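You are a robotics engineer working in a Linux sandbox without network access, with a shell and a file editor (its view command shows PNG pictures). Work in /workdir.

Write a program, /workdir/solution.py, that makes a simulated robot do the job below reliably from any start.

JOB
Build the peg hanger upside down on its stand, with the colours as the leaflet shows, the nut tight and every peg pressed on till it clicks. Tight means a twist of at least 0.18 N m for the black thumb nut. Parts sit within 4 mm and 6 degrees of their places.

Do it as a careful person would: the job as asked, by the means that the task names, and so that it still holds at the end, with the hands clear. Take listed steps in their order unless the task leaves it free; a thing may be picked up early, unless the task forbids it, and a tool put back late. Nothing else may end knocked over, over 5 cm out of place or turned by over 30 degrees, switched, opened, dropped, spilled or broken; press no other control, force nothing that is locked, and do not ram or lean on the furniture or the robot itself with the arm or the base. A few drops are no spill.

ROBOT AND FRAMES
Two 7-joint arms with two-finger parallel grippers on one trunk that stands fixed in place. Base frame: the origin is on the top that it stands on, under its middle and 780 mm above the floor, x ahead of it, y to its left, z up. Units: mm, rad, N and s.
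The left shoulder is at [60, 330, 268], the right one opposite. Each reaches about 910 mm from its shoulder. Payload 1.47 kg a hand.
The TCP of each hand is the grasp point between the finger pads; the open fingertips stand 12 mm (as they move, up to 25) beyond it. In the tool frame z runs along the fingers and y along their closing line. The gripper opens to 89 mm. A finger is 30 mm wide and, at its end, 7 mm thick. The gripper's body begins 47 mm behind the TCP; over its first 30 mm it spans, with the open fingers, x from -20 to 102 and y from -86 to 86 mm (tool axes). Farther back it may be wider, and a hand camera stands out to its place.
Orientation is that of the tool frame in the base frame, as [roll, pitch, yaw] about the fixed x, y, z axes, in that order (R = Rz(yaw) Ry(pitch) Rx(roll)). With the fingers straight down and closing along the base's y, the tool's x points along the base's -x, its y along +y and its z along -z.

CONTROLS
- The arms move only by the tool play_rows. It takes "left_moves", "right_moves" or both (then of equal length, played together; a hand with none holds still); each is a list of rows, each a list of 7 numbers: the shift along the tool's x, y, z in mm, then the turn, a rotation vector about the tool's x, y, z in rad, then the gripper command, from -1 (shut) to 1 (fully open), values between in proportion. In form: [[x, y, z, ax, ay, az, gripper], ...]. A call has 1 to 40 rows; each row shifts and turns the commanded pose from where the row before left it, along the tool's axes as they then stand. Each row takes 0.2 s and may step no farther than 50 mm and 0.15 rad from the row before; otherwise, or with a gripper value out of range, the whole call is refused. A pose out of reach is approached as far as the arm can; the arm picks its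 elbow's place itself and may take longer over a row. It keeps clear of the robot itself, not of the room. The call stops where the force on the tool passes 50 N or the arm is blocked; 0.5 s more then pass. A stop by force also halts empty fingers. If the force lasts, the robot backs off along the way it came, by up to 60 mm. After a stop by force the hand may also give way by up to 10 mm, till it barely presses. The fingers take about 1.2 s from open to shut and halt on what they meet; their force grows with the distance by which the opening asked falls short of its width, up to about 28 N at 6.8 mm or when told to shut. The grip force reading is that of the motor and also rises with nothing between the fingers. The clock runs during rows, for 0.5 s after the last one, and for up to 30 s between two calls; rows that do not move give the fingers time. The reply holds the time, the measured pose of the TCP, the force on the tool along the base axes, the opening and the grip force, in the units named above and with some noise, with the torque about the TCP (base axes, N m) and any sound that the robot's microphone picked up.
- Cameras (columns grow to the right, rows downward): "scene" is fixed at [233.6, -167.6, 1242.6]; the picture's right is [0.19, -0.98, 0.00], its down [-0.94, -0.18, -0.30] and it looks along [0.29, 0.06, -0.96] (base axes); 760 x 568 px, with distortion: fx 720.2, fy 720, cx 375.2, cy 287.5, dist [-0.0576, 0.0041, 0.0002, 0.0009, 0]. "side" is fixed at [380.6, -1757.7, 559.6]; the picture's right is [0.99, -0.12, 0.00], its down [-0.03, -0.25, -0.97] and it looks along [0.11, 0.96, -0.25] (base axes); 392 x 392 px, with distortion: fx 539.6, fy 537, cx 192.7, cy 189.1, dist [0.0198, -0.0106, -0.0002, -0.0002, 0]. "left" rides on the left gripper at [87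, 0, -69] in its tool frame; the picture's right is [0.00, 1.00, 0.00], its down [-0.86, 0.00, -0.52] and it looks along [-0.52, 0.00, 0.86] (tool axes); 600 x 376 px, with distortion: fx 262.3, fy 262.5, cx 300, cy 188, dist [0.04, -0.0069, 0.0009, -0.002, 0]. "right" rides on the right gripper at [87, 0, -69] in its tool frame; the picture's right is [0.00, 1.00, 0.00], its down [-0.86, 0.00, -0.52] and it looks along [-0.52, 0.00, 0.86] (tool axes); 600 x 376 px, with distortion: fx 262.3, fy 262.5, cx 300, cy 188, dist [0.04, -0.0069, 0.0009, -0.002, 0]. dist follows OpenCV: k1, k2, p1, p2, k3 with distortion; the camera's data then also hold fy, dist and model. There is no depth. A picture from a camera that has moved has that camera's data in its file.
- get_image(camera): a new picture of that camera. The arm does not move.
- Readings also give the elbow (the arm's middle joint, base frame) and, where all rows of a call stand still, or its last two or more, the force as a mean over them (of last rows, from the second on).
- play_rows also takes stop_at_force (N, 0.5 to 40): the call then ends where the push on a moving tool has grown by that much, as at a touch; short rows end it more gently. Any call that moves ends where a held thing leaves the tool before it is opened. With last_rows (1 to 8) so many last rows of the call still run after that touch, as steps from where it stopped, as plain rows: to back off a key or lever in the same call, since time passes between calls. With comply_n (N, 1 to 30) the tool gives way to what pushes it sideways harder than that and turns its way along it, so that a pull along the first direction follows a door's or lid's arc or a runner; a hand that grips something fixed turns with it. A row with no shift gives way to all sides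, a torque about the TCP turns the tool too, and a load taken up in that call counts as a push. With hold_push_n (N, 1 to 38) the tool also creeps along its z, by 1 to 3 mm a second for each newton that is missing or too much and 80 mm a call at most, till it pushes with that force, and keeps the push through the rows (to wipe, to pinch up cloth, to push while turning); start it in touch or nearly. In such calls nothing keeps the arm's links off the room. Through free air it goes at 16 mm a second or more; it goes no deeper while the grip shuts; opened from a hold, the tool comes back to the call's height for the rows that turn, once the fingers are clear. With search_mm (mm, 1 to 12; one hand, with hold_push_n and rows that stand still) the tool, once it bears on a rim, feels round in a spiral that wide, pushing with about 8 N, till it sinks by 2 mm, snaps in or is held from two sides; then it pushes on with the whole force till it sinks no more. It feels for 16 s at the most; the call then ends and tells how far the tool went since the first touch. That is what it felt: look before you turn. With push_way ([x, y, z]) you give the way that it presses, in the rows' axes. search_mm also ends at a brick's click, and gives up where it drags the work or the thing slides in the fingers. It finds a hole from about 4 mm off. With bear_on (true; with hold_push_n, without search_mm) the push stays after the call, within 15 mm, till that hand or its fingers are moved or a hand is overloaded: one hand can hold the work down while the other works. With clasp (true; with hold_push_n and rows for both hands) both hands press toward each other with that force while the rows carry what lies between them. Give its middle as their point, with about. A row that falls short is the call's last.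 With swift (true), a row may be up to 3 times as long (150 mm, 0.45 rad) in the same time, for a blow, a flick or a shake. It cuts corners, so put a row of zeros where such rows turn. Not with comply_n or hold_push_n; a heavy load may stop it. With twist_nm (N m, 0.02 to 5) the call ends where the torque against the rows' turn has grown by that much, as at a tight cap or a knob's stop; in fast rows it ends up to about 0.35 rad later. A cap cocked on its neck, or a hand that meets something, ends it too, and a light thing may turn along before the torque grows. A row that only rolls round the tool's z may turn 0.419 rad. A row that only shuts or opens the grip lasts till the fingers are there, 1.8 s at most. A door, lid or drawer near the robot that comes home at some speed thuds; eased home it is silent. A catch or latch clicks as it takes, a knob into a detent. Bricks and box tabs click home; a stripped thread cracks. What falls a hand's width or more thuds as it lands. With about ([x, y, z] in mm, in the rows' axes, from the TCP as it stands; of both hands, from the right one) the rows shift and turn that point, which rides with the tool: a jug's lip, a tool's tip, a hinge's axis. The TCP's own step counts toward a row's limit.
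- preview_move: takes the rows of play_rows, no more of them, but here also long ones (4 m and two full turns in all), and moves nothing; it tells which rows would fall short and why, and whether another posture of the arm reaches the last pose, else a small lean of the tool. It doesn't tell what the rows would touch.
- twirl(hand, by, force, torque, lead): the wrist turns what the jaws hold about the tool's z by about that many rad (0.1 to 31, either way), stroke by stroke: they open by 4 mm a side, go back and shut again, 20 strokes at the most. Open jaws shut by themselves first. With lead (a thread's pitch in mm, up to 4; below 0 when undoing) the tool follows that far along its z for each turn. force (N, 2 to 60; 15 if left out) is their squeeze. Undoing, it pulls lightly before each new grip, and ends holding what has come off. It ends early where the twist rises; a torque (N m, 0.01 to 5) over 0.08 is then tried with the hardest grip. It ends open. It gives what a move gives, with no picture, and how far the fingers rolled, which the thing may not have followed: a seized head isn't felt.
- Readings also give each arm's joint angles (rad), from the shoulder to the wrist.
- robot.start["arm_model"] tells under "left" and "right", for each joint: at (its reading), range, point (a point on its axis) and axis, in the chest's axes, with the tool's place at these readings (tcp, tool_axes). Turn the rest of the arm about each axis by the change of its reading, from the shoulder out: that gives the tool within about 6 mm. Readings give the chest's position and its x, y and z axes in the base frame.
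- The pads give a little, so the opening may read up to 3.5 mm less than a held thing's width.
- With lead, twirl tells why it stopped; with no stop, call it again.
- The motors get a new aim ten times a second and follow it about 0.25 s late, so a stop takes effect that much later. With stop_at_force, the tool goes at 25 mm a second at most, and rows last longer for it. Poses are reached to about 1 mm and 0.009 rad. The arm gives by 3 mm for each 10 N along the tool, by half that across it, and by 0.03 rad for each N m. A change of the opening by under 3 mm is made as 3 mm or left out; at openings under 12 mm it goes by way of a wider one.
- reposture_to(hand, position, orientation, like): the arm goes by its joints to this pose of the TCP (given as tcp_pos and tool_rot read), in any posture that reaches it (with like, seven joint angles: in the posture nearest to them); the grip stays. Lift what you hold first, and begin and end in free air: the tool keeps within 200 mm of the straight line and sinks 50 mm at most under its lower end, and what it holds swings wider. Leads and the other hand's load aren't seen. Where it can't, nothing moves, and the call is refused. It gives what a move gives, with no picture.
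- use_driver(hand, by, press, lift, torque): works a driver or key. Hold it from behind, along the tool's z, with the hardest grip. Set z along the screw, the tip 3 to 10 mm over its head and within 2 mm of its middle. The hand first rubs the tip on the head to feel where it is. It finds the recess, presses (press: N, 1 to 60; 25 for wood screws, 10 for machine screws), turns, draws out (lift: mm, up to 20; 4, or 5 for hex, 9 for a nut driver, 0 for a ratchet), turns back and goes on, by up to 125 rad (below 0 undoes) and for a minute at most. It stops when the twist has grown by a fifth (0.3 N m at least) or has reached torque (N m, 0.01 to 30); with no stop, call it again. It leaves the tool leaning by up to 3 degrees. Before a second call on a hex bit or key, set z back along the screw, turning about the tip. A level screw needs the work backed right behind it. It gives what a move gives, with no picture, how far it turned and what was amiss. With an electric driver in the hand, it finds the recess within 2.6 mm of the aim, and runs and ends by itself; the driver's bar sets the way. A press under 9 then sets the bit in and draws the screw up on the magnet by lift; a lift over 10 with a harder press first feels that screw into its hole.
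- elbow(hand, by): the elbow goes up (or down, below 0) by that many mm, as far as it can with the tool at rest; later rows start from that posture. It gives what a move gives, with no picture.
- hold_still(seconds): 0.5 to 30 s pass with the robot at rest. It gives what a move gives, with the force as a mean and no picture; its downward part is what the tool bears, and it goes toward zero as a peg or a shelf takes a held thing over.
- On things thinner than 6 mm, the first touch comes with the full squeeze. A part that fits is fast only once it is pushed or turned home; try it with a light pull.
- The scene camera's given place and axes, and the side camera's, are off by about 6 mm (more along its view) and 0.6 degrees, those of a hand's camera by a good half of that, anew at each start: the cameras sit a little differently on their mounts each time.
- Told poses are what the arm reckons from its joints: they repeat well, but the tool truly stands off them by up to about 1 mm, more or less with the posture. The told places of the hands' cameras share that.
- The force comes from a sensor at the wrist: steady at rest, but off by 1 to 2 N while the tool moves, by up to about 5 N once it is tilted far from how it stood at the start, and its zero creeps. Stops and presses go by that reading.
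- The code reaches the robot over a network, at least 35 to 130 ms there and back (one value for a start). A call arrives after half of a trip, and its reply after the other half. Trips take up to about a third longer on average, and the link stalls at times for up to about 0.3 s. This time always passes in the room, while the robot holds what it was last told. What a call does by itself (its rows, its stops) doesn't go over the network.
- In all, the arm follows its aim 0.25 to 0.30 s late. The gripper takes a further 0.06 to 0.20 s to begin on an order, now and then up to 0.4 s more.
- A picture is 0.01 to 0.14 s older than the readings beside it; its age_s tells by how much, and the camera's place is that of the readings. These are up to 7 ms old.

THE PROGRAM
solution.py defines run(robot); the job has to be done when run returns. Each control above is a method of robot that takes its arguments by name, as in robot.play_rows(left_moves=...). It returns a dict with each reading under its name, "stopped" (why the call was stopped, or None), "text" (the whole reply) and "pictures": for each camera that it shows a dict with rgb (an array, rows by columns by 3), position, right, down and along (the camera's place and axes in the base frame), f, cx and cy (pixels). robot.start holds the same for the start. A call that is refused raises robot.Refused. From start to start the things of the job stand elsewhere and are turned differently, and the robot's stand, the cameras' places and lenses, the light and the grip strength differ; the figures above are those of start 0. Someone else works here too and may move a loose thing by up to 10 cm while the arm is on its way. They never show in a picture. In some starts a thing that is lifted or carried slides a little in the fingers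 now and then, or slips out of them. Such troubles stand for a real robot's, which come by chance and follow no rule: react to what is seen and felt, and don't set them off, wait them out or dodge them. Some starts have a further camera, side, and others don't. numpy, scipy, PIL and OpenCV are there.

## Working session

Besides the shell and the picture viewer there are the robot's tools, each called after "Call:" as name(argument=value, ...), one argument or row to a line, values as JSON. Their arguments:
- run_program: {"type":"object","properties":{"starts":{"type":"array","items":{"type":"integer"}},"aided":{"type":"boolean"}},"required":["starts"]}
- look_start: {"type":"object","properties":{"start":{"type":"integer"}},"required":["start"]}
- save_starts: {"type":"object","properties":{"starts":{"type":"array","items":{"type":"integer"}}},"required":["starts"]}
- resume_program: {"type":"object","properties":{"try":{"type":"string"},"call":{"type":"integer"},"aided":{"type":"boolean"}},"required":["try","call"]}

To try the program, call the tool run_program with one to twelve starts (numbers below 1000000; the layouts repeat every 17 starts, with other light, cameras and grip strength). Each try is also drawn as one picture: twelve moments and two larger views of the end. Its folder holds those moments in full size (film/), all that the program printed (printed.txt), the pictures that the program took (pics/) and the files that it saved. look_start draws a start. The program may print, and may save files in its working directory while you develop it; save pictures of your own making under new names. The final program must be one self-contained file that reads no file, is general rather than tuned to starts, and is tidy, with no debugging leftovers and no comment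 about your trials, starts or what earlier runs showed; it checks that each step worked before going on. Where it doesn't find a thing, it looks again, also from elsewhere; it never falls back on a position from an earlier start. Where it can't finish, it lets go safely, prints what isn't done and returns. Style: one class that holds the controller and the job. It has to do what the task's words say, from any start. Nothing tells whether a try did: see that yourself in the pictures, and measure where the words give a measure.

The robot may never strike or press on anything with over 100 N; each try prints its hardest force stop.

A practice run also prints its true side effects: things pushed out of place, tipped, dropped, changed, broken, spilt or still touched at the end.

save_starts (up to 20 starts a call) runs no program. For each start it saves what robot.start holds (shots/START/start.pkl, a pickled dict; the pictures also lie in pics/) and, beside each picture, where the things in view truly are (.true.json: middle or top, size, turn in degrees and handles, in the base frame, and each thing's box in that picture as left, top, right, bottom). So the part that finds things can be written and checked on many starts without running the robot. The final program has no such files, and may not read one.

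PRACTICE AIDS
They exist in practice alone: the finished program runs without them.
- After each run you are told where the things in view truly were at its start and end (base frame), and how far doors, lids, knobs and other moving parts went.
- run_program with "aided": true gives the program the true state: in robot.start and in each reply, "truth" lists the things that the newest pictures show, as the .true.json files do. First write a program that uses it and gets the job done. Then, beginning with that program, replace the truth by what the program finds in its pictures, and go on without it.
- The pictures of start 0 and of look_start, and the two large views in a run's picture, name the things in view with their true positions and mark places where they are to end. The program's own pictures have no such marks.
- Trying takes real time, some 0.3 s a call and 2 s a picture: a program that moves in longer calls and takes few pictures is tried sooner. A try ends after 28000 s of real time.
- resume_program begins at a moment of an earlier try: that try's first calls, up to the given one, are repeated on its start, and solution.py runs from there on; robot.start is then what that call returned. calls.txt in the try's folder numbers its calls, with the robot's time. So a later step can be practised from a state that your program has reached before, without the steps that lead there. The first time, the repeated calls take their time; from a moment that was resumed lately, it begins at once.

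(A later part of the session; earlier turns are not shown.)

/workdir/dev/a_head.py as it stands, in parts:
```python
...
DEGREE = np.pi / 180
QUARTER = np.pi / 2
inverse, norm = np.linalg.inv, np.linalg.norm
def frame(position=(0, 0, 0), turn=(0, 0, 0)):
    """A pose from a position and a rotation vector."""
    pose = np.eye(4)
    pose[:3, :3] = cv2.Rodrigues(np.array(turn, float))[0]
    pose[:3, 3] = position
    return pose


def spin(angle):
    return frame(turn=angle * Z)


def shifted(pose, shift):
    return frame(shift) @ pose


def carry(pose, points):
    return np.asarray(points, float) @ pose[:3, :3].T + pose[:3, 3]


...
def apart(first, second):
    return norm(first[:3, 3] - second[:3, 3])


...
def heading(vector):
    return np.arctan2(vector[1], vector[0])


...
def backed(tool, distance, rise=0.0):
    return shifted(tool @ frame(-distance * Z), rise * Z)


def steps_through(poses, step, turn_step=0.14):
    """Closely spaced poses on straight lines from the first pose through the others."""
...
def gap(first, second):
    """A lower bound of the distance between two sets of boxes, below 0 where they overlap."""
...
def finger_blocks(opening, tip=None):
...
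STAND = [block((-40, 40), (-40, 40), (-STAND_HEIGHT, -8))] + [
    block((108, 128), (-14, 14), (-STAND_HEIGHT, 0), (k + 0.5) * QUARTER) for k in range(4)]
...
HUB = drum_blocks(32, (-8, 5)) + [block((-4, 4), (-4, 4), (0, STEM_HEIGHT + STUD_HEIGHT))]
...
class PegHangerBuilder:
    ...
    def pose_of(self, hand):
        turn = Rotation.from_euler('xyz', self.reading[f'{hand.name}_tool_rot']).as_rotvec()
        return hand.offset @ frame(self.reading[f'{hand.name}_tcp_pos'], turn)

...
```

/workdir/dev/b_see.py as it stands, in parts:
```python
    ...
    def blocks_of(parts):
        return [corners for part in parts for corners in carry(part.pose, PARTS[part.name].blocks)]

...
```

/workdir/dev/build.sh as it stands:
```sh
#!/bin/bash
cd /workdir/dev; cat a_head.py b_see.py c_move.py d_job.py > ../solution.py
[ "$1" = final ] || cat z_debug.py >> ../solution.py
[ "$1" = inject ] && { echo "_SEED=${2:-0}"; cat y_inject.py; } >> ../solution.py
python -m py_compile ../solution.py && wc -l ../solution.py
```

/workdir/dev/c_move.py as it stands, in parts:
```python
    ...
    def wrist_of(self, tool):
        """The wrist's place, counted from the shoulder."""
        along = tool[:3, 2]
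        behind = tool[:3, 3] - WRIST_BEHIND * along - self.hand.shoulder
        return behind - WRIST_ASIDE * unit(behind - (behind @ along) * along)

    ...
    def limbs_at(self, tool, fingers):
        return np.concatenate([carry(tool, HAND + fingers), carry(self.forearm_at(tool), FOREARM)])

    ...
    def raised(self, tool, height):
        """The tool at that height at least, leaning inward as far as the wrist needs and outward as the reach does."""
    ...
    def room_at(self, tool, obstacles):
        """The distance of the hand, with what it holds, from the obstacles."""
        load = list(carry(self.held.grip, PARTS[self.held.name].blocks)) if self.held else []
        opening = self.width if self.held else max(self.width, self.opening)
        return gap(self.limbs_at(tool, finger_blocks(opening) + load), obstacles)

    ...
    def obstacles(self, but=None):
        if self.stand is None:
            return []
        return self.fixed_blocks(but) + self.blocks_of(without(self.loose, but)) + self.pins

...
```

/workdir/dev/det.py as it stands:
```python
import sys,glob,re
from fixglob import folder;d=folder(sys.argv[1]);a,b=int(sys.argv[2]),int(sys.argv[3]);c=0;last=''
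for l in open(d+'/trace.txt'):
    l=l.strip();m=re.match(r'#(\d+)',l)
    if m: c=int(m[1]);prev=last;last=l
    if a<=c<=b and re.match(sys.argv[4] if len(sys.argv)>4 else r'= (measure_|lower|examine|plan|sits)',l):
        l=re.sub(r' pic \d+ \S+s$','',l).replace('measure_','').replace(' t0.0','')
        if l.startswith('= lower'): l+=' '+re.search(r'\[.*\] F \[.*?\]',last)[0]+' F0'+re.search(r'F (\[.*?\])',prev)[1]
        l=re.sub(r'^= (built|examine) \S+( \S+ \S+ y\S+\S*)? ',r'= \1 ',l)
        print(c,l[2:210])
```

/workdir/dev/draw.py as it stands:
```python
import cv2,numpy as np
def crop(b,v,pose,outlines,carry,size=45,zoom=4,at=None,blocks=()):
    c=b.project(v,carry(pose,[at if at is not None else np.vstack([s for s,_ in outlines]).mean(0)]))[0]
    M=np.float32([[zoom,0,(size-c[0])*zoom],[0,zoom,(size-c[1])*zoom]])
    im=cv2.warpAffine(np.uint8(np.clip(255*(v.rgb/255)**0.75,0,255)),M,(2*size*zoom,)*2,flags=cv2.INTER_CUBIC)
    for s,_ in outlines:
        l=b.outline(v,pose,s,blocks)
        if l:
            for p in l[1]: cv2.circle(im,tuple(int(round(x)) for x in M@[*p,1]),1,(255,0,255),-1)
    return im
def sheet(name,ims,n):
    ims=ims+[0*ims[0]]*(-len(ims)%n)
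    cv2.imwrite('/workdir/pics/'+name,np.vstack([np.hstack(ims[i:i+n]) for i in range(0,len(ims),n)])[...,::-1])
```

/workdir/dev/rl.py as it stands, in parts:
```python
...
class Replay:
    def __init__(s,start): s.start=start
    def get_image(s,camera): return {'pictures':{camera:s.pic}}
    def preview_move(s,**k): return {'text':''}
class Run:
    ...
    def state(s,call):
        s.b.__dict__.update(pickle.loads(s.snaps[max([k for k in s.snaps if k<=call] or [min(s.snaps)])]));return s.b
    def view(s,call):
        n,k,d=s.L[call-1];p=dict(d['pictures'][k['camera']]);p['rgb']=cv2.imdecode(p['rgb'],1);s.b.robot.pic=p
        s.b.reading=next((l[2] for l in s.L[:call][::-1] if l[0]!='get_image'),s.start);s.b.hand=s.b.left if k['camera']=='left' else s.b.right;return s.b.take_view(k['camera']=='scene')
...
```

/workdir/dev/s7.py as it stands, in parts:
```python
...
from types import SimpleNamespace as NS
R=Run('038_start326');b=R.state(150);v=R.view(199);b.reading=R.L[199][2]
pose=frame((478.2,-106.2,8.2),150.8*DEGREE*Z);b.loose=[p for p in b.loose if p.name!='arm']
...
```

```bash
cd /workdir/dev; cat > s8.py <<'E'
from rl import *
from types import SimpleNamespace as NS
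R=Run('038_start326');b=R.state(150);v=R.view(199);b.reading=R.L[199][2]
pose=frame((478.2,-106.2,8.2),150.8*DEGREE*Z);b.loose=[p for p in b.loose if p.name!='arm']
b.held=NS(name='arm',grip=inverse(b.pose_of(b.hand))@shifted(pose,12*Z),width=14);b.aim=b.tool;b.opening=0
print(b.hand.name,b.aim, b.hand.shoulder, norm(b.wrist_of(b.aim)))
print([(p.name,p.pose[:3,3].round(),round(heading(p.pose[:,0])/DEGREE)) for p in b.built])
obs=b.obstacles();room=b.room_at(b.aim,obs);print(room)
steps = [NS(n='back',tool=backed(b.aim, 53)),NS(n='up',tool=backed(b.aim, 0, 53))]
steps += [NS(n=(round(way/DEGREE),length,rise), tool=shifted(b.aim, carry(spin(way), (length, 0, rise))))
                  for way in np.arange(12) * QUARTER / 3 for length in (20, 45, 80) for rise in (0, 30)]
for s in steps:
    way = steps_through([b.aim, s.tool, b.raised(s.tool, 220)], 12)
    s.lack=max(min(room + apart(p, b.aim) / 20, 5) - b.room_at(p, obs) for p in way);s.span=norm(b.wrist_of(s.tool))
for s in sorted(steps,key=lambda s:s.lack)[:25]: print(s.n,round(s.lack,1),round(s.span))
for i in range(196,206): print(i,R.L[i][0],R.L[i][2].get('text','')[:300].replace('\n',' | ') if R.L[i][0]!='get_image' else '')
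E
python s8.py
```

```text
right [[  -0.5     0.49   -0.71  533.4 ]
 [   0.28    0.87    0.4  -137.4 ]
 [   0.82   -0.     -0.57   51.9 ]
 [   0.      0.      0.      1.  ]] [  59.9 -330.1  268. ] 600.8260495679056
[('arm', array([492.,  42.,  89.]), 88), ('arm', array([411., -36.,  89.]), 178), ('arm', array([ 488., -119.,   89.]), -92)]
-15.531383136336135
up 0.0 600
(0, 20, 30) 0.0 620
(30, 20, 0) 0.0 619
(30, 20, 30) 0.0 618
(60, 20, 0) 0.0 613
(60, 20, 30) 0.0 612
(90, 20, 0) 0.0 603
(90, 20, 30) 0.0 602
(120, 20, 0) 0.0 593
(120, 20, 30) 0.0 592
(150, 20, 30) 0.0 584
(180, 20, 0) 0.0 581
(180, 20, 30) 0.0 580
(240, 20, 0) 0.0 589
(240, 20, 30) 0.0 589
(270, 20, 30) 0.0 598
(300, 20, 0) 0.0 609
(300, 20, 30) 0.0 608
(300, 45, 0) 0.0 621
(300, 45, 30) 0.0 620
(330, 20, 30) 0.0 616
(330, 45, 30) 0.0 637
back 0.0 636
(150, 20, 0) 0.2 585
(330, 80, 30) 0.2 667
196 play_rows time: 485.4 | left_tcp_pos: [541.0, 399.9, 409.5] | left_tool_rot: [3.14, 0.002, 0.143] | left_ft_force: [0.0, -0.1, -0.4] | left_wrist_torque: [0.02, 0.0, 0.02] | left_grip_width: 88.8 | left_grasp_force: 0.1 | left_joint angles: [0.279, 0.08, -0.454, 1.433, 0.037, 1.639, -0.028] | left_elbow: [134.0, 333.0, 555.9
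197 play_rows time: 486.6 | left_tcp_pos: [541.0, 399.9, 409.5] | left_tool_rot: [3.14, 0.002, 0.143] | left_ft_force: [0.0, -0.1, -0.3] | left_mean force: [-0.16, -0.12, -0.52] | left_wrist_torque: [0.02, 0.01, 0.01] | left_grip_width: 88.8 | left_grasp_force: 0.1 | left_joint angles: [0.279, 0.08, -0.454, 1.433, 0.037, 1.639, 
198 get_image 
199 play_rows time: 488.3 | left_tcp_pos: [541.0, 399.9, 409.5] | left_tool_rot: [3.14, 0.002, 0.143] | left_ft_force: [-0.1, -0.1, -0.5] | left_wrist_torque: [0.01, -0.01, 0.01] | left_grip_width: 88.8 | left_grasp_force: 0.0 | left_joint angles: [0.279, 0.08, -0.454, 1.433, 0.037, 1.639, -0.026] | left_elbow: [134.0, 333.0, 55
200 play_rows time: 490.9 | left_tcp_pos: [541.0, 399.8, 409.5] | left_tool_rot: [3.14, 0.002, 0.143] | left_ft_force: [-0.2, -0.3, -0.7] | left_wrist_torque: [0.04, -0.01, 0.01] | left_grip_width: 88.8 | left_grasp_force: 0.0 | left_joint angles: [0.279, 0.08, -0.454, 1.433, 0.037, 1.639, -0.028] | left_elbow: [134.0, 333.0, 55
201 play_rows time: 492.0 | left_tcp_pos: [540.9, 399.9, 409.5] | left_tool_rot: [3.14, 0.002, 0.143] | left_ft_force: [-0.2, -0.2, -0.3] | left_wrist_torque: [0.02, -0.01, 0.01] | left_grip_width: 88.8 | left_grasp_force: 0.0 | left_joint angles: [0.279, 0.08, -0.454, 1.433, 0.037, 1.639, -0.028] | left_elbow: [134.0, 333.0, 55
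202 play_rows time: 500.1 | left_tcp_pos: [540.9, 399.9, 409.5] | left_tool_rot: [3.14, 0.002, 0.143] | left_ft_force: [-0.2, -0.1, -0.5] | left_wrist_torque: [0.01, -0.02, 0.01] | left_grip_width: 88.8 | left_grasp_force: 0.0 | left_joint angles: [0.279, 0.08, -0.454, 1.433, 0.037, 1.639, -0.026] | left_elbow: [134.0, 333.0, 55
203 play_rows time: 502.8 | left_tcp_pos: [540.9, 399.9, 409.5] | left_tool_rot: [3.14, 0.002, 0.143] | left_ft_force: [-0.3, -0.2, -0.3] | left_wrist_torque: [0.03, -0.03, 0.01] | left_grip_width: 88.8 | left_grasp_force: 0.1 | left_joint angles: [0.279, 0.08, -0.454, 1.433, 0.037, 1.639, -0.026] | left_elbow: [134.0, 333.0, 55
204 get_image 
205 play_rows time: 505.0 | left_tcp_pos: [541.0, 399.9, 409.5] | left_tool_rot: [3.14, 0.002, 0.143] | left_ft_force: [-0.2, -0.1, -0.6] | left_wrist_torque: [0.02, -0.01, 0.01] | left_grip_width: 88.8 | left_grasp_force: 0.0 | left_joint angles: [0.279, 0.08, -0.454, 1.433, 0.037, 1.639, -0.028] | left_elbow: [134.0, 333.0, 55
```

```bash
cd /workdir/dev; python - <<'E'
from rl import *
R=Run('038_start326')
for i in range(190,225):
    n,k,d=R.L[i]
    if n=='get_image': print(i,n);continue
    print(i,n,d['right_tcp_pos'],d['right_grip_width'],d['right_ft_force'],d['stopped'],[l for l in d['text'].splitlines() if 'heard' in l or 'reach' in l][:2])
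print(sorted(R.snaps))
E
ls /workdir /workdir/runs 2>/dev/null | head -30; cat fixglob.py
```

```text
190 get_image
191 play_rows [579.7, -164.3, 150.2] 20.8 [-1.2, 1.2, -0.9] None []
192 play_rows [580.7, -163.6, 77.2] 20.8 [-1.3, 1.5, -1.1] None []
193 get_image
194 play_rows [573.4, -159.2, 71.6] 20.8 [-1.3, 1.3, -0.9] None []
195 play_rows [547.4, -144.1, 50.6] 20.8 [-1.3, 1.3, -0.8] None []
196 play_rows [534.1, -138.0, 40.2] 20.8 [-1.2, 1.4, -0.9] None []
197 play_rows [533.3, -137.6, 40.2] 14.0 [-1.2, 1.4, -0.9] None []
198 get_image
199 play_rows [533.4, -137.4, 51.9] 14.0 [-1.2, 1.4, -1.0] None []
200 play_rows [583.4, -168.3, 52.4] 14.0 [-1.2, 1.5, -1.2] None ['right hand out of reach, approached as far as the arm can: row 5 (row 5: the arm is stretched; short by 8.0 mm and 0.0 rad)']
201 play_rows [583.2, -168.2, 52.0] 14.0 [-1.3, 1.3, -1.0] None ['right hand out of reach, approached as far as the arm can: row 1 (row 1: the arm is stretched; short by 11.0 mm and 0.0 rad)']
202 play_rows [457.1, -37.5, 220.2] 14.0 [0.4, 0.3, -0.9] None []
203 play_rows [456.6, -37.9, 174.4] 14.0 [0.3, 0.4, -0.9] None []
204 get_image
205 play_rows [482.0, -37.9, 162.9] 14.0 [2.5, -0.4, -1.1] stopped in row 8 (right hand): the force on the tool changed by as much as was asked; the commanded pose now lies on the row's line, as far along as the tool got []
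206 play_rows [481.1, -37.3, 167.8] 14.0 [0.6, 0.4, -1.1] None []
207 play_rows [225.4, -180.2, 220.2] 14.0 [1.1, 0.1, -0.5] None []
208 elbow [225.4, -180.0, 220.0] 14.0 [1.0, 0.3, -0.6] None ['right hand out of reach, approached as far as the arm can: row 1']
209 play_rows [225.7, -179.5, 106.2] 14.0 [1.2, 0.2, -0.5] None []
210 get_image
211 play_rows [226.3, -179.6, 54.2] 14.0 [0.9, 0.4, -0.4] None []
212 play_rows [226.3, -180.1, 48.3] 14.0 [1.2, 0.1, -0.6] None []
213 play_rows [226.4, -180.1, 44.8] 14.0 [1.1, 0.2, -0.6] None []
214 play_rows [225.5, -178.9, 42.3] 14.0 [0.6, 0.0, -0.9] None []
215 play_rows [226.6, -179.5, 40.1] 14.0 [1.0, 0.5, -0.1] stopped in row 5 (right hand): the force on the tool changed by as much as was asked; the commanded pose now lies on the row's line, as far along as the tool got []
216 play_rows [226.6, -179.6, 40.1] 26.5 [1.1, 0.3, -0.4] None []
217 play_rows [226.1, -180.1, 59.8] 26.5 [0.9, 0.4, -0.5] None []
218 play_rows [182.3, -168.2, 90.9] 26.5 [0.9, 0.3, -0.6] None []
219 play_rows [292.2, -197.6, 149.6] 26.5 [-0.5, 0.4, -0.3] None []
220 elbow [291.8, -197.5, 149.2] 26.5 [-0.5, 0.3, -0.1] None ['right hand out of reach, approached as far as the arm can: row 1']
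221 play_rows [292.3, -198.1, 102.0] 26.5 [-0.4, 0.5, -0.1] None []
222 get_image
223 play_rows [290.9, -196.9, 92.1] 26.5 [-0.5, 0.5, 0.0] None []
224 play_rows [283.4, -196.1, 55.8] 26.5 [-0.4, 0.4, -0.3] None []
[70, 96, 124, 150, 306, 332, 358, 372, 405, 436, 466, 532, 564, 605, 633, 665, 696, 729]
/workdir:
__pycache__
dev
pics
runs
shots
solution.py
start0

/workdir/runs:
002_start9
003_start0
004_start0
005_start0
006_start0
007_start0
008_start9
009_start9
010_start0
010_start1
010_start2
010_start3
010_start4
010_start5
010_start6
010_start7
010_start8
011_start10
011_start11
011_start12
import glob
def folder(run):
    g=glob.glob('/workdir/runs/%s'%run) or sorted(glob.glob('/workdir/runs/%s*'%run))
    return g[0]
```

```bash
cd /workdir/dev; cat > s8.py <<'E'
from rl import *
from types import SimpleNamespace as NS
R=Run('038_start326');b=R.state(150);v=R.view(199);b.reading=R.L[199][2]
print([(t['name'],t.get('middle') or t.get('top'),t.get('turn')) for t in R.L[198][2].get('truth',[])][:30])
pose=frame((478.2,-106.2,8.2),150.8*DEGREE*Z);b.loose=[p for p in b.loose if p.name!='arm']
b.held=NS(name='arm',grip=inverse(b.pose_of(b.hand))@shifted(pose,12*Z),width=14);b.aim=b.tool;b.opening=0
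print(b.width,b.held.grip)
for p in b.loose+b.built: print(p.name,p.pose[:3,3].round(),round(b.room_at(b.aim,b.blocks_of([p])),1))
for i,s in enumerate(list(carry(b.stand, STAND))+list(carry(b.hub,HUB))+b.pins): print(i,s.mean(0).round(),round(b.room_at(b.aim,[s]),1),round(gap(b.limbs_at(b.aim,finger_blocks(14)),[s]),1))
E
python s8.py; python det.py 038_start326 150 215 | cut -c1-220 | head -60
```

```text
[('grey hanger arm', None, None), ('grey hanger arm', None, None), ('grey hanger arm', None, None), ('grey hanger arm', None, None), ('green clamp disc', None, None), ('black thumb nut', None, None), ('yellow swivel peg', None, None), ('yellow swivel peg', None, None), ('yellow swivel peg', None, None), ('yellow swivel peg', None, None), ('blue swivel peg', None, None), ('blue swivel peg', None, None), ('blue swivel peg', None, None), ('blue swivel peg', None, None), ('red swivel peg', None, None), ('peg hanger board', None, None)]
14.0 [[ 0.57 -0.    0.82 10.4 ]
 [-0.   -1.   -0.    0.24]
 [ 0.82 -0.   -0.57 70.12]
 [ 0.    0.    0.    1.  ]]
disc [ 238. -328.    5.] 50.0
nut [ 292. -272.    8.] 50.0
red [675. 216.   8.] 50.0
blue [724. 166.   8.] 50.0
blue [681. 124.   8.] 50.0
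blue [590. 132.   8.] 50.0
blue [632. 174.   8.] 50.0
yellow [774. 117.   8.] 50.0
yellow [689.  33.   8.] 50.0
yellow [639.  82.   8.] 50.0
yellow [ 561. -143.   13.] -15.5
arm [492.  42.  89.] 50.0
arm [411. -36.  89.] 48.4
arm [ 488. -119.   89.] 30.2
0 [490. -37.  44.] 9.5 29.5
1 [491.  81.  48.] 50.0 50.0
2 [372. -37.  48.] 43.3 50.0
3 [ 490. -155.   48.] 2.2 2.2
4 [608. -38.  48.] 50.0 50.0
5 [490. -38.  87.] 40.7 50.0
6 [490. -38.  87.] 40.7 47.3
7 [490. -38.  87.] 40.7 50.0
8 [490. -38.  87.] 40.7 50.0
9 [490. -38. 110.] 50.0 50.0
10 [675. 216.  12.] 50.0 50.0
11 [774. 117.  12.] 50.0 50.0
12 [689.  33.  12.] 50.0 50.0
13 [731.  74.  12.] 50.0 50.0
14 [639.  82.  12.] 50.0 50.0
15 [724. 166.  12.] 50.0 50.0
16 [681. 124.  12.] 50.0 50.0
17 [590. 132.  12.] 50.0 50.0
18 [632. 174.  12.] 50.0 50.0
151 plan armP(452.1 -112.9 15.4 y-29.9 t90.0)s0.63 -> None 
151 plan armP(452.1 -112.9 15.4 y-29.9 t90.0)s0.63 -> None 
152 plan_slide armP(452.1 -112.9 15.4 y-29.9 t90.0)s0.63 -> None 
153 plan_slide armP(452.1 -112.9 15.4 y-29.9 t90.0)s0.63 -> None 
165 plan armP(467.3 -114.4 7.9 y149.9)s1.02 -> None 
165 plan armP(467.3 -114.4 7.9 y149.9)s1.02 -> grasp(c112 o18 T(0.6 3.3 41.4 y-150.0 p46 r-0)) 
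168 examine -> armP(467.3 -114.4 8.3 y150.1)s1.03 TRUE [468.0, -114.0, 19.0] y150.0 t0 d[0.7 0.4 0.7]
177 plan armP(451.2 -113.0 15.4 y150.7 t90.0)s1.06 -> None 
177 plan armP(451.2 -113.0 15.4 y150.7 t90.0)s1.06 -> None 
179 plan armP(451.2 -113.0 15.4 y150.7 t90.0)s1.06 -> None 
179 plan armP(451.2 -113.0 15.4 y150.7 t90.0)s1.06 -> None 
180 plan_slide armP(451.2 -113.0 15.4 y150.7 t90.0)s1.06 -> slide(c225 T(390.8 -83.3 48.6 y30.0 p55 r-0) [ 46.19 -19.13   0.  ]) 
190 plan armP(478.1 -106.2 8.3 y150.7)s1.01 -> grasp(c73 o21 T(-64.1 -0.0 31.7 y0.0 p55 r0)) 
193 examine -> armP(473.5 -103.6 5.2 y150.7 t8.1)s0.66 TRUE [479.0, -106.0, 19.0] y151.0 t0 d[ 4.2 -1.7  3.9]
193 examine -> armP(478.2 -106.2 8.2 y150.8)s1.02 TRUE [479.0, -106.0, 19.0] y151.0 t0 d[0.8 0.2 0.8]
204 grip . -> None 0.87 n130 0.90 n135 slid [-0.5 -0.   0.6] now P(520.0 -38.4 142.4 y-0.6 t0.3)TRUE [520.0, -39.0, 153.0] y-1.0 t1 d[-0.  -0.5  0.6]
204 hub [.] -> True fit(P(489.7 -38.1 88.9 y89.4) 0.90 n9) fit(P(489.8 -38.1 88.9 y89.4) 0.90 n9)
206 lower P(569.8 -38.9 88.9 y-0.6) -> 41.97  [482.0, -37.9, 162.9] F [2.5, -0.4, -1.1] F0[0.3, 0.4, -0.9]
210 grip . -> None 0.91 n137 0.91 n137 slid [-0.6 -0.   0.8] now P(286.8 -195.9 73.8 y-15.1 t0.3)TRUE [287.0, -197.0, 85.0] y-16.0 t1 d[ 0.1 -1.1  1.2]
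```

```bash
cd /workdir/dev; cat > s8.py <<'E'
from rl import *
from types import SimpleNamespace as NS
R=Run('038_start326');b=R.state(150);v=R.view(199);b.reading=R.L[199][2]
print([(t['name'],t) for t in R.L[198][2].get('truth',[]) if 'yellow' in t['name']])
pose=frame((478.2,-106.2,8.2),150.8*DEGREE*Z);b.loose=[p for p in b.loose if p.name!='arm' and abs(p.pose[0,3]-561)>3]
b.held=NS(name='arm',grip=inverse(b.pose_of(b.hand))@shifted(pose,12*Z),width=14);b.aim=b.tool;b.opening=0
obs=b.obstacles();room=b.room_at(b.aim,obs);print(room)
steps = [NS(n='back',tool=backed(b.aim, 53)),NS(n='up',tool=backed(b.aim, 0, 53))]
steps += [NS(n=(round(way/DEGREE),length,rise), tool=shifted(b.aim, carry(spin(way), (length, 0, rise))))
                  for way in np.arange(12) * QUARTER / 3 for length in (20, 45, 80) for rise in (0, 30)]
for s in steps:
    way = steps_through([b.aim, s.tool, b.raised(s.tool, 220)], 12)
    s.lack=max(min(room + apart(p, b.aim) / 20, 5) - b.room_at(p, obs) for p in way);s.span=norm(b.wrist_of(s.tool))
for s in sorted(steps,key=lambda s:s.lack)[:25]: print(s.n,round(s.lack,1),round(s.span))
E
python s8.py
```

```text
[('yellow swivel peg', {'name': 'yellow swivel peg', 'centre': [689.0, 32.0, 39.0], 'size': [15.0, 13.0, 60.0], 'yaw': 45.0, 'tilt': 0, 'foot_top_z': [9.0, 69.0]}), ('yellow swivel peg', {'name': 'yellow swivel peg', 'centre': [732.0, 74.0, 39.0], 'size': [15.0, 13.0, 60.0], 'yaw': 45.0, 'tilt': 0, 'foot_top_z': [9.0, 69.0]}), ('yellow swivel peg', {'name': 'yellow swivel peg', 'centre': [774.0, 117.0, 39.0], 'size': [15.0, 13.0, 60.0], 'yaw': 45.0, 'tilt': 0, 'foot_top_z': [9.0, 69.0]}), ('yellow swivel peg', {'name': 'yellow swivel peg', 'centre': [640.0, 82.0, 39.0], 'size': [15.0, 13.0, 60.0], 'yaw': 45.0, 'tilt': 0, 'foot_top_z':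 [9.0, 69.0]})]
2.1633930138587445
(330, 80, 0) 10.3 667
(330, 80, 30) 11.8 667
(0, 20, 30) 12.1 620
(330, 20, 30) 12.4 616
(300, 20, 30) 12.8 608
up 13.1 600
(30, 20, 30) 13.1 618
(270, 20, 30) 13.1 598
(90, 20, 30) 13.1 602
(120, 20, 30) 13.1 592
(150, 20, 30) 13.2 584
(300, 45, 30) 13.3 620
(300, 45, 0) 13.8 621
(0, 20, 0) 14.1 621
(330, 45, 0) 14.2 638
back 14.2 636
(30, 20, 0) 14.3 619
(330, 45, 30) 14.5 637
(330, 20, 0) 14.7 617
(180, 20, 30) 15.0 580
(60, 20, 30) 15.0 612
(300, 20, 0) 15.3 609
(60, 20, 0) 15.4 613
(150, 20, 0) 15.8 585
(90, 20, 0) 15.8 603
```

```bash
cd /workdir/dev; cat mk.py; python mk.py 038_start332 286; cat z_debug.py | head -100
```

```text
"""mk.py RUN CALL [probe.py]: a dev build that resumes from the snapshot of RUN at CALL"""
import sys,glob,pickle,base64,subprocess
subprocess.run(['/workdir/dev/build.sh'])
s,L,snaps=pickle.load(open(__import__('fixglob').folder(sys.argv[1])+'/log.pkl','rb'))
print('snapshots',sorted(snaps));c=int(sys.argv[2]);c=max(k for k in snaps if k<=c)
src=open('/workdir/solution.py').read()
body=open(sys.argv[3]).read() if len(sys.argv)>3 else 'def probe(b): b.run()\n'
src=src.replace('    try: b.run()\n','    try: _restore(b); probe(b)\n').replace('b=_state[\'b\']=PegHangerBuilder(r)','b=_state[\'b\']=PegHangerBuilder.__new__(PegHangerBuilder); b.robot=r; r.n=%d'%int(sys.argv[2]))
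src+='''
def _restore(b):
    import base64
    b.__dict__.update(pickle.loads(base64.b64decode(%r)))
    b.__dict__.setdefault('mirages',[]); b.__dict__.setdefault('failed_poses',[])
    b.reading={**b.reading,**{k:v for k,v in b.robot.start.items() if k!='pictures'}}; b.aim=b.tool
'''%base64.b64encode(pickle.dumps({k:({a:x for a,x in v.items() if a not in('pictures','truth')} if k=='reading' else v) for k,v in pickle.loads(snaps[c]).items()})).decode()+body
open('/workdir/solution.py','w').write(src)

n=int(sys.argv[2]);print('resume at call',[i for i,l in enumerate(L,1) if l[0]!='preview_move'][n-1])
1808 ../solution.py
snapshots [54, 81, 107, 132, 158, 182, 207, 221, 254, 286, 505, 535]
resume at call 301


# ---- development only ----
import sys, pickle, time, traceback, os
np.set_printoptions(precision=2, suppress=True, linewidth=200)
class _Robot:
    def __init__(s, robot):
        s.r=robot; s.start=robot.start; s.Refused=robot.Refused; s.n=0; s.pics=0; s.log=[]; s.truth=robot.start.get('truth',[])
    def __getattr__(s, name):
        def f(**k):
            r=getattr(s.r,name)(**k); s.n+=name!='preview_move'; s.pics+=name=='get_image'
            if r.get('truth'): s.truth=r['truth']
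            d={a:b for a,b in r.items() if a!='pictures'}
            if name=='get_image': d['pictures']={c:{**p,'rgb':cv2.imencode('.png',np.asarray(p['rgb'],np.uint8))[1]} for c,p in r['pictures'].items()}
            s.log.append((name,k,d))
            if name=='preview_move':
                if 'short' in r['text']: _out('  preview:',r['text'][28:150])
            elif name!='get_image':
                h=_state['b'].hand.name
                ex=' | '.join(l for l in r['text'].split('\n') if not l.startswith(('time','left_','right_','chest','right joints','left joints')))
                ex=ex.replace("the force on the tool changed by as much as was asked; the commanded pose now lies on the row's line, as far along as the tool got",'touch')
                _out('  #%d %s t%.0f'%(s.n,name[:5],r['time']),h[0],r[h+'_tcp_pos'],'F',r[h+'_ft_force'],'w',r[h+'_grip_width'],'j',' '.join('%.1f'%x for x in r[h+'_joint angles']),ex)
            return r
        return f
_depth=[0]; _file=open('trace.txt','w'); _state={}
def _out(*a): print(' '*_depth[0]+' '.join(str(x) for x in a),file=_file,flush=True)
def _f(x):
    if isinstance(x,np.ndarray) and x.shape==(4,4):
        if x[2,2]<-0.3:
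            y,l=yaw_and_lean(x); return 'T(%.1f %.1f %.1f y%.1f p%.0f r%.0f)'%(*x[:3,3],y/DEGREE,l[1]/DEGREE,l[0]/DEGREE)
        return 'P(%.1f %.1f %.1f y%.1f t%.1f)'%(*x[:3,3],heading(x[:,0])/DEGREE,np.arccos(min(x[2,2],1))/DEGREE)
    if isinstance(x,SimpleNamespace):
        if hasattr(x,'name'): return x.name+_f(x.pose)+('s%.2f'%x.score if hasattr(x,'score') else '')
        if hasattr(x,'shift'): return 'slide(c%.0f %s %s)'%(x.cost,_f(x.tool),x.shift)
        if hasattr(x,'opening'): return 'grasp(c%.0f o%.0f %s)'%(x.cost,x.opening,_f(inverse(x.grip)))
        if hasattr(x,'offset'): return 'seat'+_f(_state['b'].place_of(x))
        if hasattr(x,'support'): return 'fit(%s %.2f n%d)'%(_f(x.pose),x.support,x.count)
        return '.'
    if isinstance(x,(list,tuple)): return '[%d]'%len(x) if len(x)>3 else '['+' '.join(_f(y) for y in x)+']'
    if isinstance(x,float): return '%.2f'%x
    return str(x) if not isinstance(x,np.ndarray) else '~'
def _true(name,pose):
    c=carry(pose,[0,0,10 if name=='arm' else PARTS[name].height/2]); tt=[t for t in _state['b'].robot.truth if name+' ' in t['name']+' ']
    if not tt: return ''
    t=min(tt,key=lambda t:norm(t['centre']-c)); return 'TRUE %s y%s t%s d%s'%(t['centre'],t['yaw'],t['tilt'],(t['centre']-c).round(1))
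def _wrap(name,extra=None,enter=False):
    g=getattr(PegHangerBuilder,name,None)
    if g is None: return
    def f(s,*a,**k):
        t0=time.process_time()
        if enter: _out('>',name,*[_f(x) for x in a],'call',s.robot.n); _depth[0]+=1
        if name in('mount','tighten','straighten'): _snap(s)
        if name!='measure_built' or sys._getframe(1).f_code.co_name!='sits': _state['last']=_state['fits']=[]
        try: r=g(s,*a,**k)
        finally: _depth[0]-=enter
        if name=='measure_built' and sys._getframe(1).f_code.co_name=='sits': return r
        if name=='match_hands': _out('  offset',s.left.offset[:3,3],turn_of(s.left.offset)/DEGREE,'at stand',(inverse(s.left.offset)@s.stand-s.stand)[:3,3],'mount',s.left.mount_error[:3,3],turn_of(s.left.mount_error)/DEGREE)
        if name=='inspect': _out('  skews',np.round([s.skew(a.pose)/DEGREE for a in s.built_parts('arm')],1),'stray -','hub',np.round((inverse(s.stand)@s.hub)[:2,3],1),'TRUE',sorted((round(t['yaw']/90+3)%4,int(wrap(t['yaw'],90))) for t in s.robot.truth if 'hanger arm' in t['name'] and 95<t['centre'][2]<101),[t['yaw']-45 for t in s.robot.truth if 'hub' in t['name']])
        if name=='examine' and sys._getframe(1).f_code.co_name!='pick': return r
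        _out('<' if enter else '=',name,*([] if enter else [_f(x) for x in a[:1]]),'->',_f(r),extra(s,a,r) if extra else '','pic',s.robot.pics,'%.1fs'%(time.process_time()-t0))
        return r
    setattr(PegHangerBuilder,name,f)
_snaps={}
def _snap(s):
    ps=s.loose+s.built; vs=[p.views for p in ps]
    for p in ps: p.views=[]
    _snaps[s.robot.n]=pickle.dumps({k:v for k,v in s.__dict__.items() if k!='robot'})
    for p,v in zip(ps,vs): p.views=v
_align=PegHangerBuilder.align
def _al(s,*a,**k):
    r=_align(s,*a,**k); _state.setdefault('fits',[]).append(r); return r
PegHangerBuilder.align=_al
_fits=lambda s,a,r:' '.join(_f(x) for x in _state['fits'][-3:])
for _n in ('mount','fetch','pick','insert','put_aside','hunt','tighten','survey','clear_round_stand','press','straighten','inspect','press_from_above','match_hands','park','ease_arm','slide_out'): _wrap(_n,enter=True)
for _n in ('plan','plan_slide','lower','feel_in','travel','calibrate','find_leaflet','read_leaflet','release'): _wrap(_n)
_wrap('grip_confirmed',_fits)
_wrap('find',lambda s,a,r:' '.join(_f(p)+' '+_true(p.name,p.pose) for p in s.loose if p.name==a[0]))
_wrap('measure_grip',lambda s,a,r:' '.join('%.2f n%d'%(f.support,f.count) for f in (_state['fits'][0],max(_state['fits'][1:],key=lambda f:f.support*f.count)))+' slid '+str((max(_state['fits'][1:],key=lambda f:f.support*f.count).pose-_state['fits'][0].pose)[:3,3].round(1))+' now '+_f(s.tool@s.held.grip)+_true(s.held.name,s.tool@s.held.grip) if s.held else '')
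_wrap('measure_hanger',_fits);_wrap('examine',lambda s,a,r:_true(r.name,r.pose) if r else '');_wrap('bears_twist',lambda s,a,r:s.read('wrist_torque'));_wrap('measure_hub',_fits);_wrap('measure_built',lambda s,a,r:_fits(s,a,r)+_true(a[0].name,a[0].pose));_wrap('sits',lambda s,a,r:_f(_state['last'][0])+_true(a[0].name,a[0].pose));_wrap('swing',lambda s,a,r:'%.2f'%(a[1]/DEGREE))
def _loud(name):
    g=getattr(PegHangerBuilder,name)
    def f(s):
        try: return g(s)
        except RuntimeError: raise
        except Exception: print(traceback.format_exc()[-700:]); raise
    setattr(PegHangerBuilder,name,f)
_loud('build');_loud('withdraw')
def run(robot):
    r=_Robot(robot); b=_state['b']=PegHangerBuilder(r)
    try: b.run()
    except Exception: print(traceback.format_exc()[-700:])
    finally:
        print('calls',r.n,'pics',r.pics,'time',b.reading['time'],'cpu %.0f'%time.process_time())
        pickle.dump((r.start,r.log,_snaps),open('log.pkl','wb'))
```

Call:
resume_program(
  try="038_start332",
  call=301,
  aided=true,
)

```text
start 332: the program ran to its end; ended at 1285 s after 274 calls; force stops 0; side effects: none; picture: runs/039_start332/film.png
truly, at the start (base frame, mm): grey hanger arm middle [410.0, -307.0, 19.0], turned 88.0 degrees; grey hanger arm middle [403.0, -131.0, 19.0], turned -63.0 degrees; grey hanger arm middle [247.0, -303.0, 19.0], turned -62.0 degrees; grey hanger arm middle [546.0, -200.0, 19.0], turned -156.0 degrees; green clamp disc middle [327.0, -204.0, 13.0], turned -30.0 degrees; black thumb nut middle [265.0, -245.0, 16.0], turned -135.0 degrees; yellow swivel peg middle [689.0, 32.0, 39.0], turned 45.0 degrees; yellow swivel peg middle [732.0, 74.0, 39.0], turned 44.0 degrees; yellow swivel peg middle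 [774.0, 117.0, 39.0], turned 45.0 degrees; yellow swivel peg middle [640.0, 82.0, 39.0], turned 45.0 degrees; blue swivel peg middle [682.0, 124.0, 39.0], turned 45.0 degrees; blue swivel peg middle [725.0, 166.0, 39.0], turned 44.0 degrees; blue swivel peg middle [590.0, 132.0, 39.0], turned 45.0 degrees; blue swivel peg middle [633.0, 174.0, 39.0], turned 45.0 degrees; red swivel peg middle [676.0, 216.0, 39.0], turned 45.0 degrees; leaflet middle [334.0, 101.0, 138.0], turned 48.0 degrees
truly, at the end (base frame, mm): grey hanger arm middle [410.0, -37.0, 99.0], turned 179.0 degrees; grey hanger arm middle [489.0, -118.0, 99.0], turned -91.0 degrees; grey hanger arm middle [570.0, -39.0, 99.0], turned -1.0 degrees; grey hanger arm middle [490.0, 42.0, 99.0], turned 90.0 degrees; green clamp disc middle [491.0, -37.0, 105.0], turned -150.0 degrees; black thumb nut middle [490.0, -38.0, 115.0], turned 6.0 degrees; yellow swivel peg middle [415.0, -37.0, 131.0], turned -1.0 degrees; yellow swivel peg middle [489.0, -113.0, 131.0], turned -91.0 degrees; yellow swivel peg middle [565.0, -39.0, 131.0], turned 0.0 degrees; yellow swivel peg middle [490.0, 37.0, 131.0], turned 90.0 degrees; blue swivel peg middle [357.0, -36.0, 131.0], turned 179.0 degrees; blue swivel peg middle [623.0, -39.0, 131.0], turned 0.0 degrees; blue swivel peg middle [489.0, -171.0, 131.0], turned 89.0 degrees; blue swivel peg middle [489.0, 95.0, 131.0], turned 91.0 degrees; red swivel peg middle [490.0, -38.0, 154.0], turned 44.0 degrees; spray head middle [418.0, 593.0, 111.0], turned -73.0 degrees
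The peg hanger is built.
calls 543 pics 42 time 1285.1 cpu 11
```

```bash
cd /workdir/dev; python det.py 039_start332 286 330 | cut -c1-200 | head -30; ./build.sh; for f in a_head b_see c_move d_job; do cp $f.py ${f}_v10.py; done; df -h /workdir | tail -1
```

```text
288 examine -> yellowP(639.4 80.8 8.4 y44.8)s1.06 TRUE [639.0, 81.0, 39.0] y45.0 t0 d[-0.4  0.2  0.6]
297 grip . -> True 0.38 n10 0.97 n34 slid [-0.1 -0.  15.1] now P(493.3 38.0 163.8 y86.3 t0.2)TRUE [492.0, 37.0, 195.0] y86.0 t1 d[-1.2 -1.   1.2]
297 built -> True fit(P(494.4 41.5 88.8 y86.4) 0.92 n58)TRUE [494.0, 41.0, 99.0] y86.0 t0 d[-0.4 -0.5  0.2]
303 lower P(494.1 36.5 100.8 y86.4) -> -0.07  [492.6, 36.5, 176.6] F [0.0, -0.1, 0.7] F0[-0.3, -0.1, 0.2]
314 hanger [. .] -> None fit(P(490.7 -37.0 88.9 y88.9) 0.59 n495) fit(P(490.5 -38.2 88.9 y89.3) 0.81 n679)
314 sits armP(493.8 41.6 88.7 y87.1)s1.01 -> True fit(P(493.8 41.6 88.7 y87.1) 0.84 n139)TRUE [493.0, 41.0, 99.0] y87.0 t0 d[-0.8 -0.6  0.3]
314 sits armP(410.6 -36.4 88.7 y178.2)s1.02 -> True fit(P(410.6 -36.4 88.7 y178.2) 0.77 n171)TRUE [410.0, -37.0, 99.0] y178.0 t0 d[-0.6 -0.6  0.3]
314 sits armP(488.6 -117.7 88.7 y-91.4)s1.04 -> True fit(P(488.6 -117.7 88.7 y-91.4) 0.96 n224)TRUE [489.0, -118.0, 99.0] y-91.0 t0 d[ 0.4 -0.3  0.3]
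314 sits armP(570.3 -38.9 88.7 y-0.7)s1.03 -> True fit(P(570.3 -38.9 88.7 y-0.7) 0.95 n207)TRUE [570.0, -39.0, 99.0] y-1.0 t0 d[-0.3 -0.1  0.3]
314 sits discP(490.5 -37.9 100.8 y-74.1)s1.03 -> True fit(P(490.5 -37.9 100.8 y-74.1) 0.68 n67)TRUE [490.0, -38.0, 105.0] y-150.0 t0 d[-0.5 -0.1  0.2]
314 sits nutP(490.5 -38.2 108.9 y44.3)s1.06 -> True fit(P(490.5 -38.2 108.9 y44.3) 0.94 n30)TRUE [490.0, -39.0, 115.0] y5.0 t0 d[-0.5 -0.8 -0.4]
314 sits redP(490.4 -38.1 123.8 y44.4)s0.90 -> True fit(P(490.4 -38.1 123.8 y44.4) 1.00 n105)TRUE [490.0, -39.0, 154.0] y44.0 t0 d[-0.4 -0.9  0.2]
314 sits yellowP(493.2 36.2 100.7 y86.9)s0.99 -> True fit(P(493.2 36.0 100.7 y87.0 t0.3) 0.81 n73)TRUE [493.0, 36.0, 131.0] y87.0 t0 d[-0.2 -0.2  0.3]
314 plan yellowP(689.2 32.5 8.2 y42.8)s1.02 -> grasp(c10 o26 T(-4.8 0.0 59.2 y0.0 p20 r-0)) 
317 examine -> yellowP(689.8 31.6 8.4 y47.4)s1.02 TRUE [688.0, 31.0, 39.0] y45.0 t0 d[-1.8 -0.6  0.6]
327 grip . -> True 0.29 n4 1.00 n15 slid [ 0.4  0.  -0.8] now P(394.5 -36.3 175.7 y-2.0 t0.1)TRUE [393.0, -36.0, 207.0] y-1.0 t0 d[-1.5  0.3  1.3]
327 built -> True fit(P(410.8 -36.1 88.7 y178.4) 1.00 n70)TRUE [410.0, -37.0, 99.0] y178.0 t0 d[-0.8 -0.9  0.3]
1808 ../solution.py
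/dev/vda        252G   11G   72G  13% /
```

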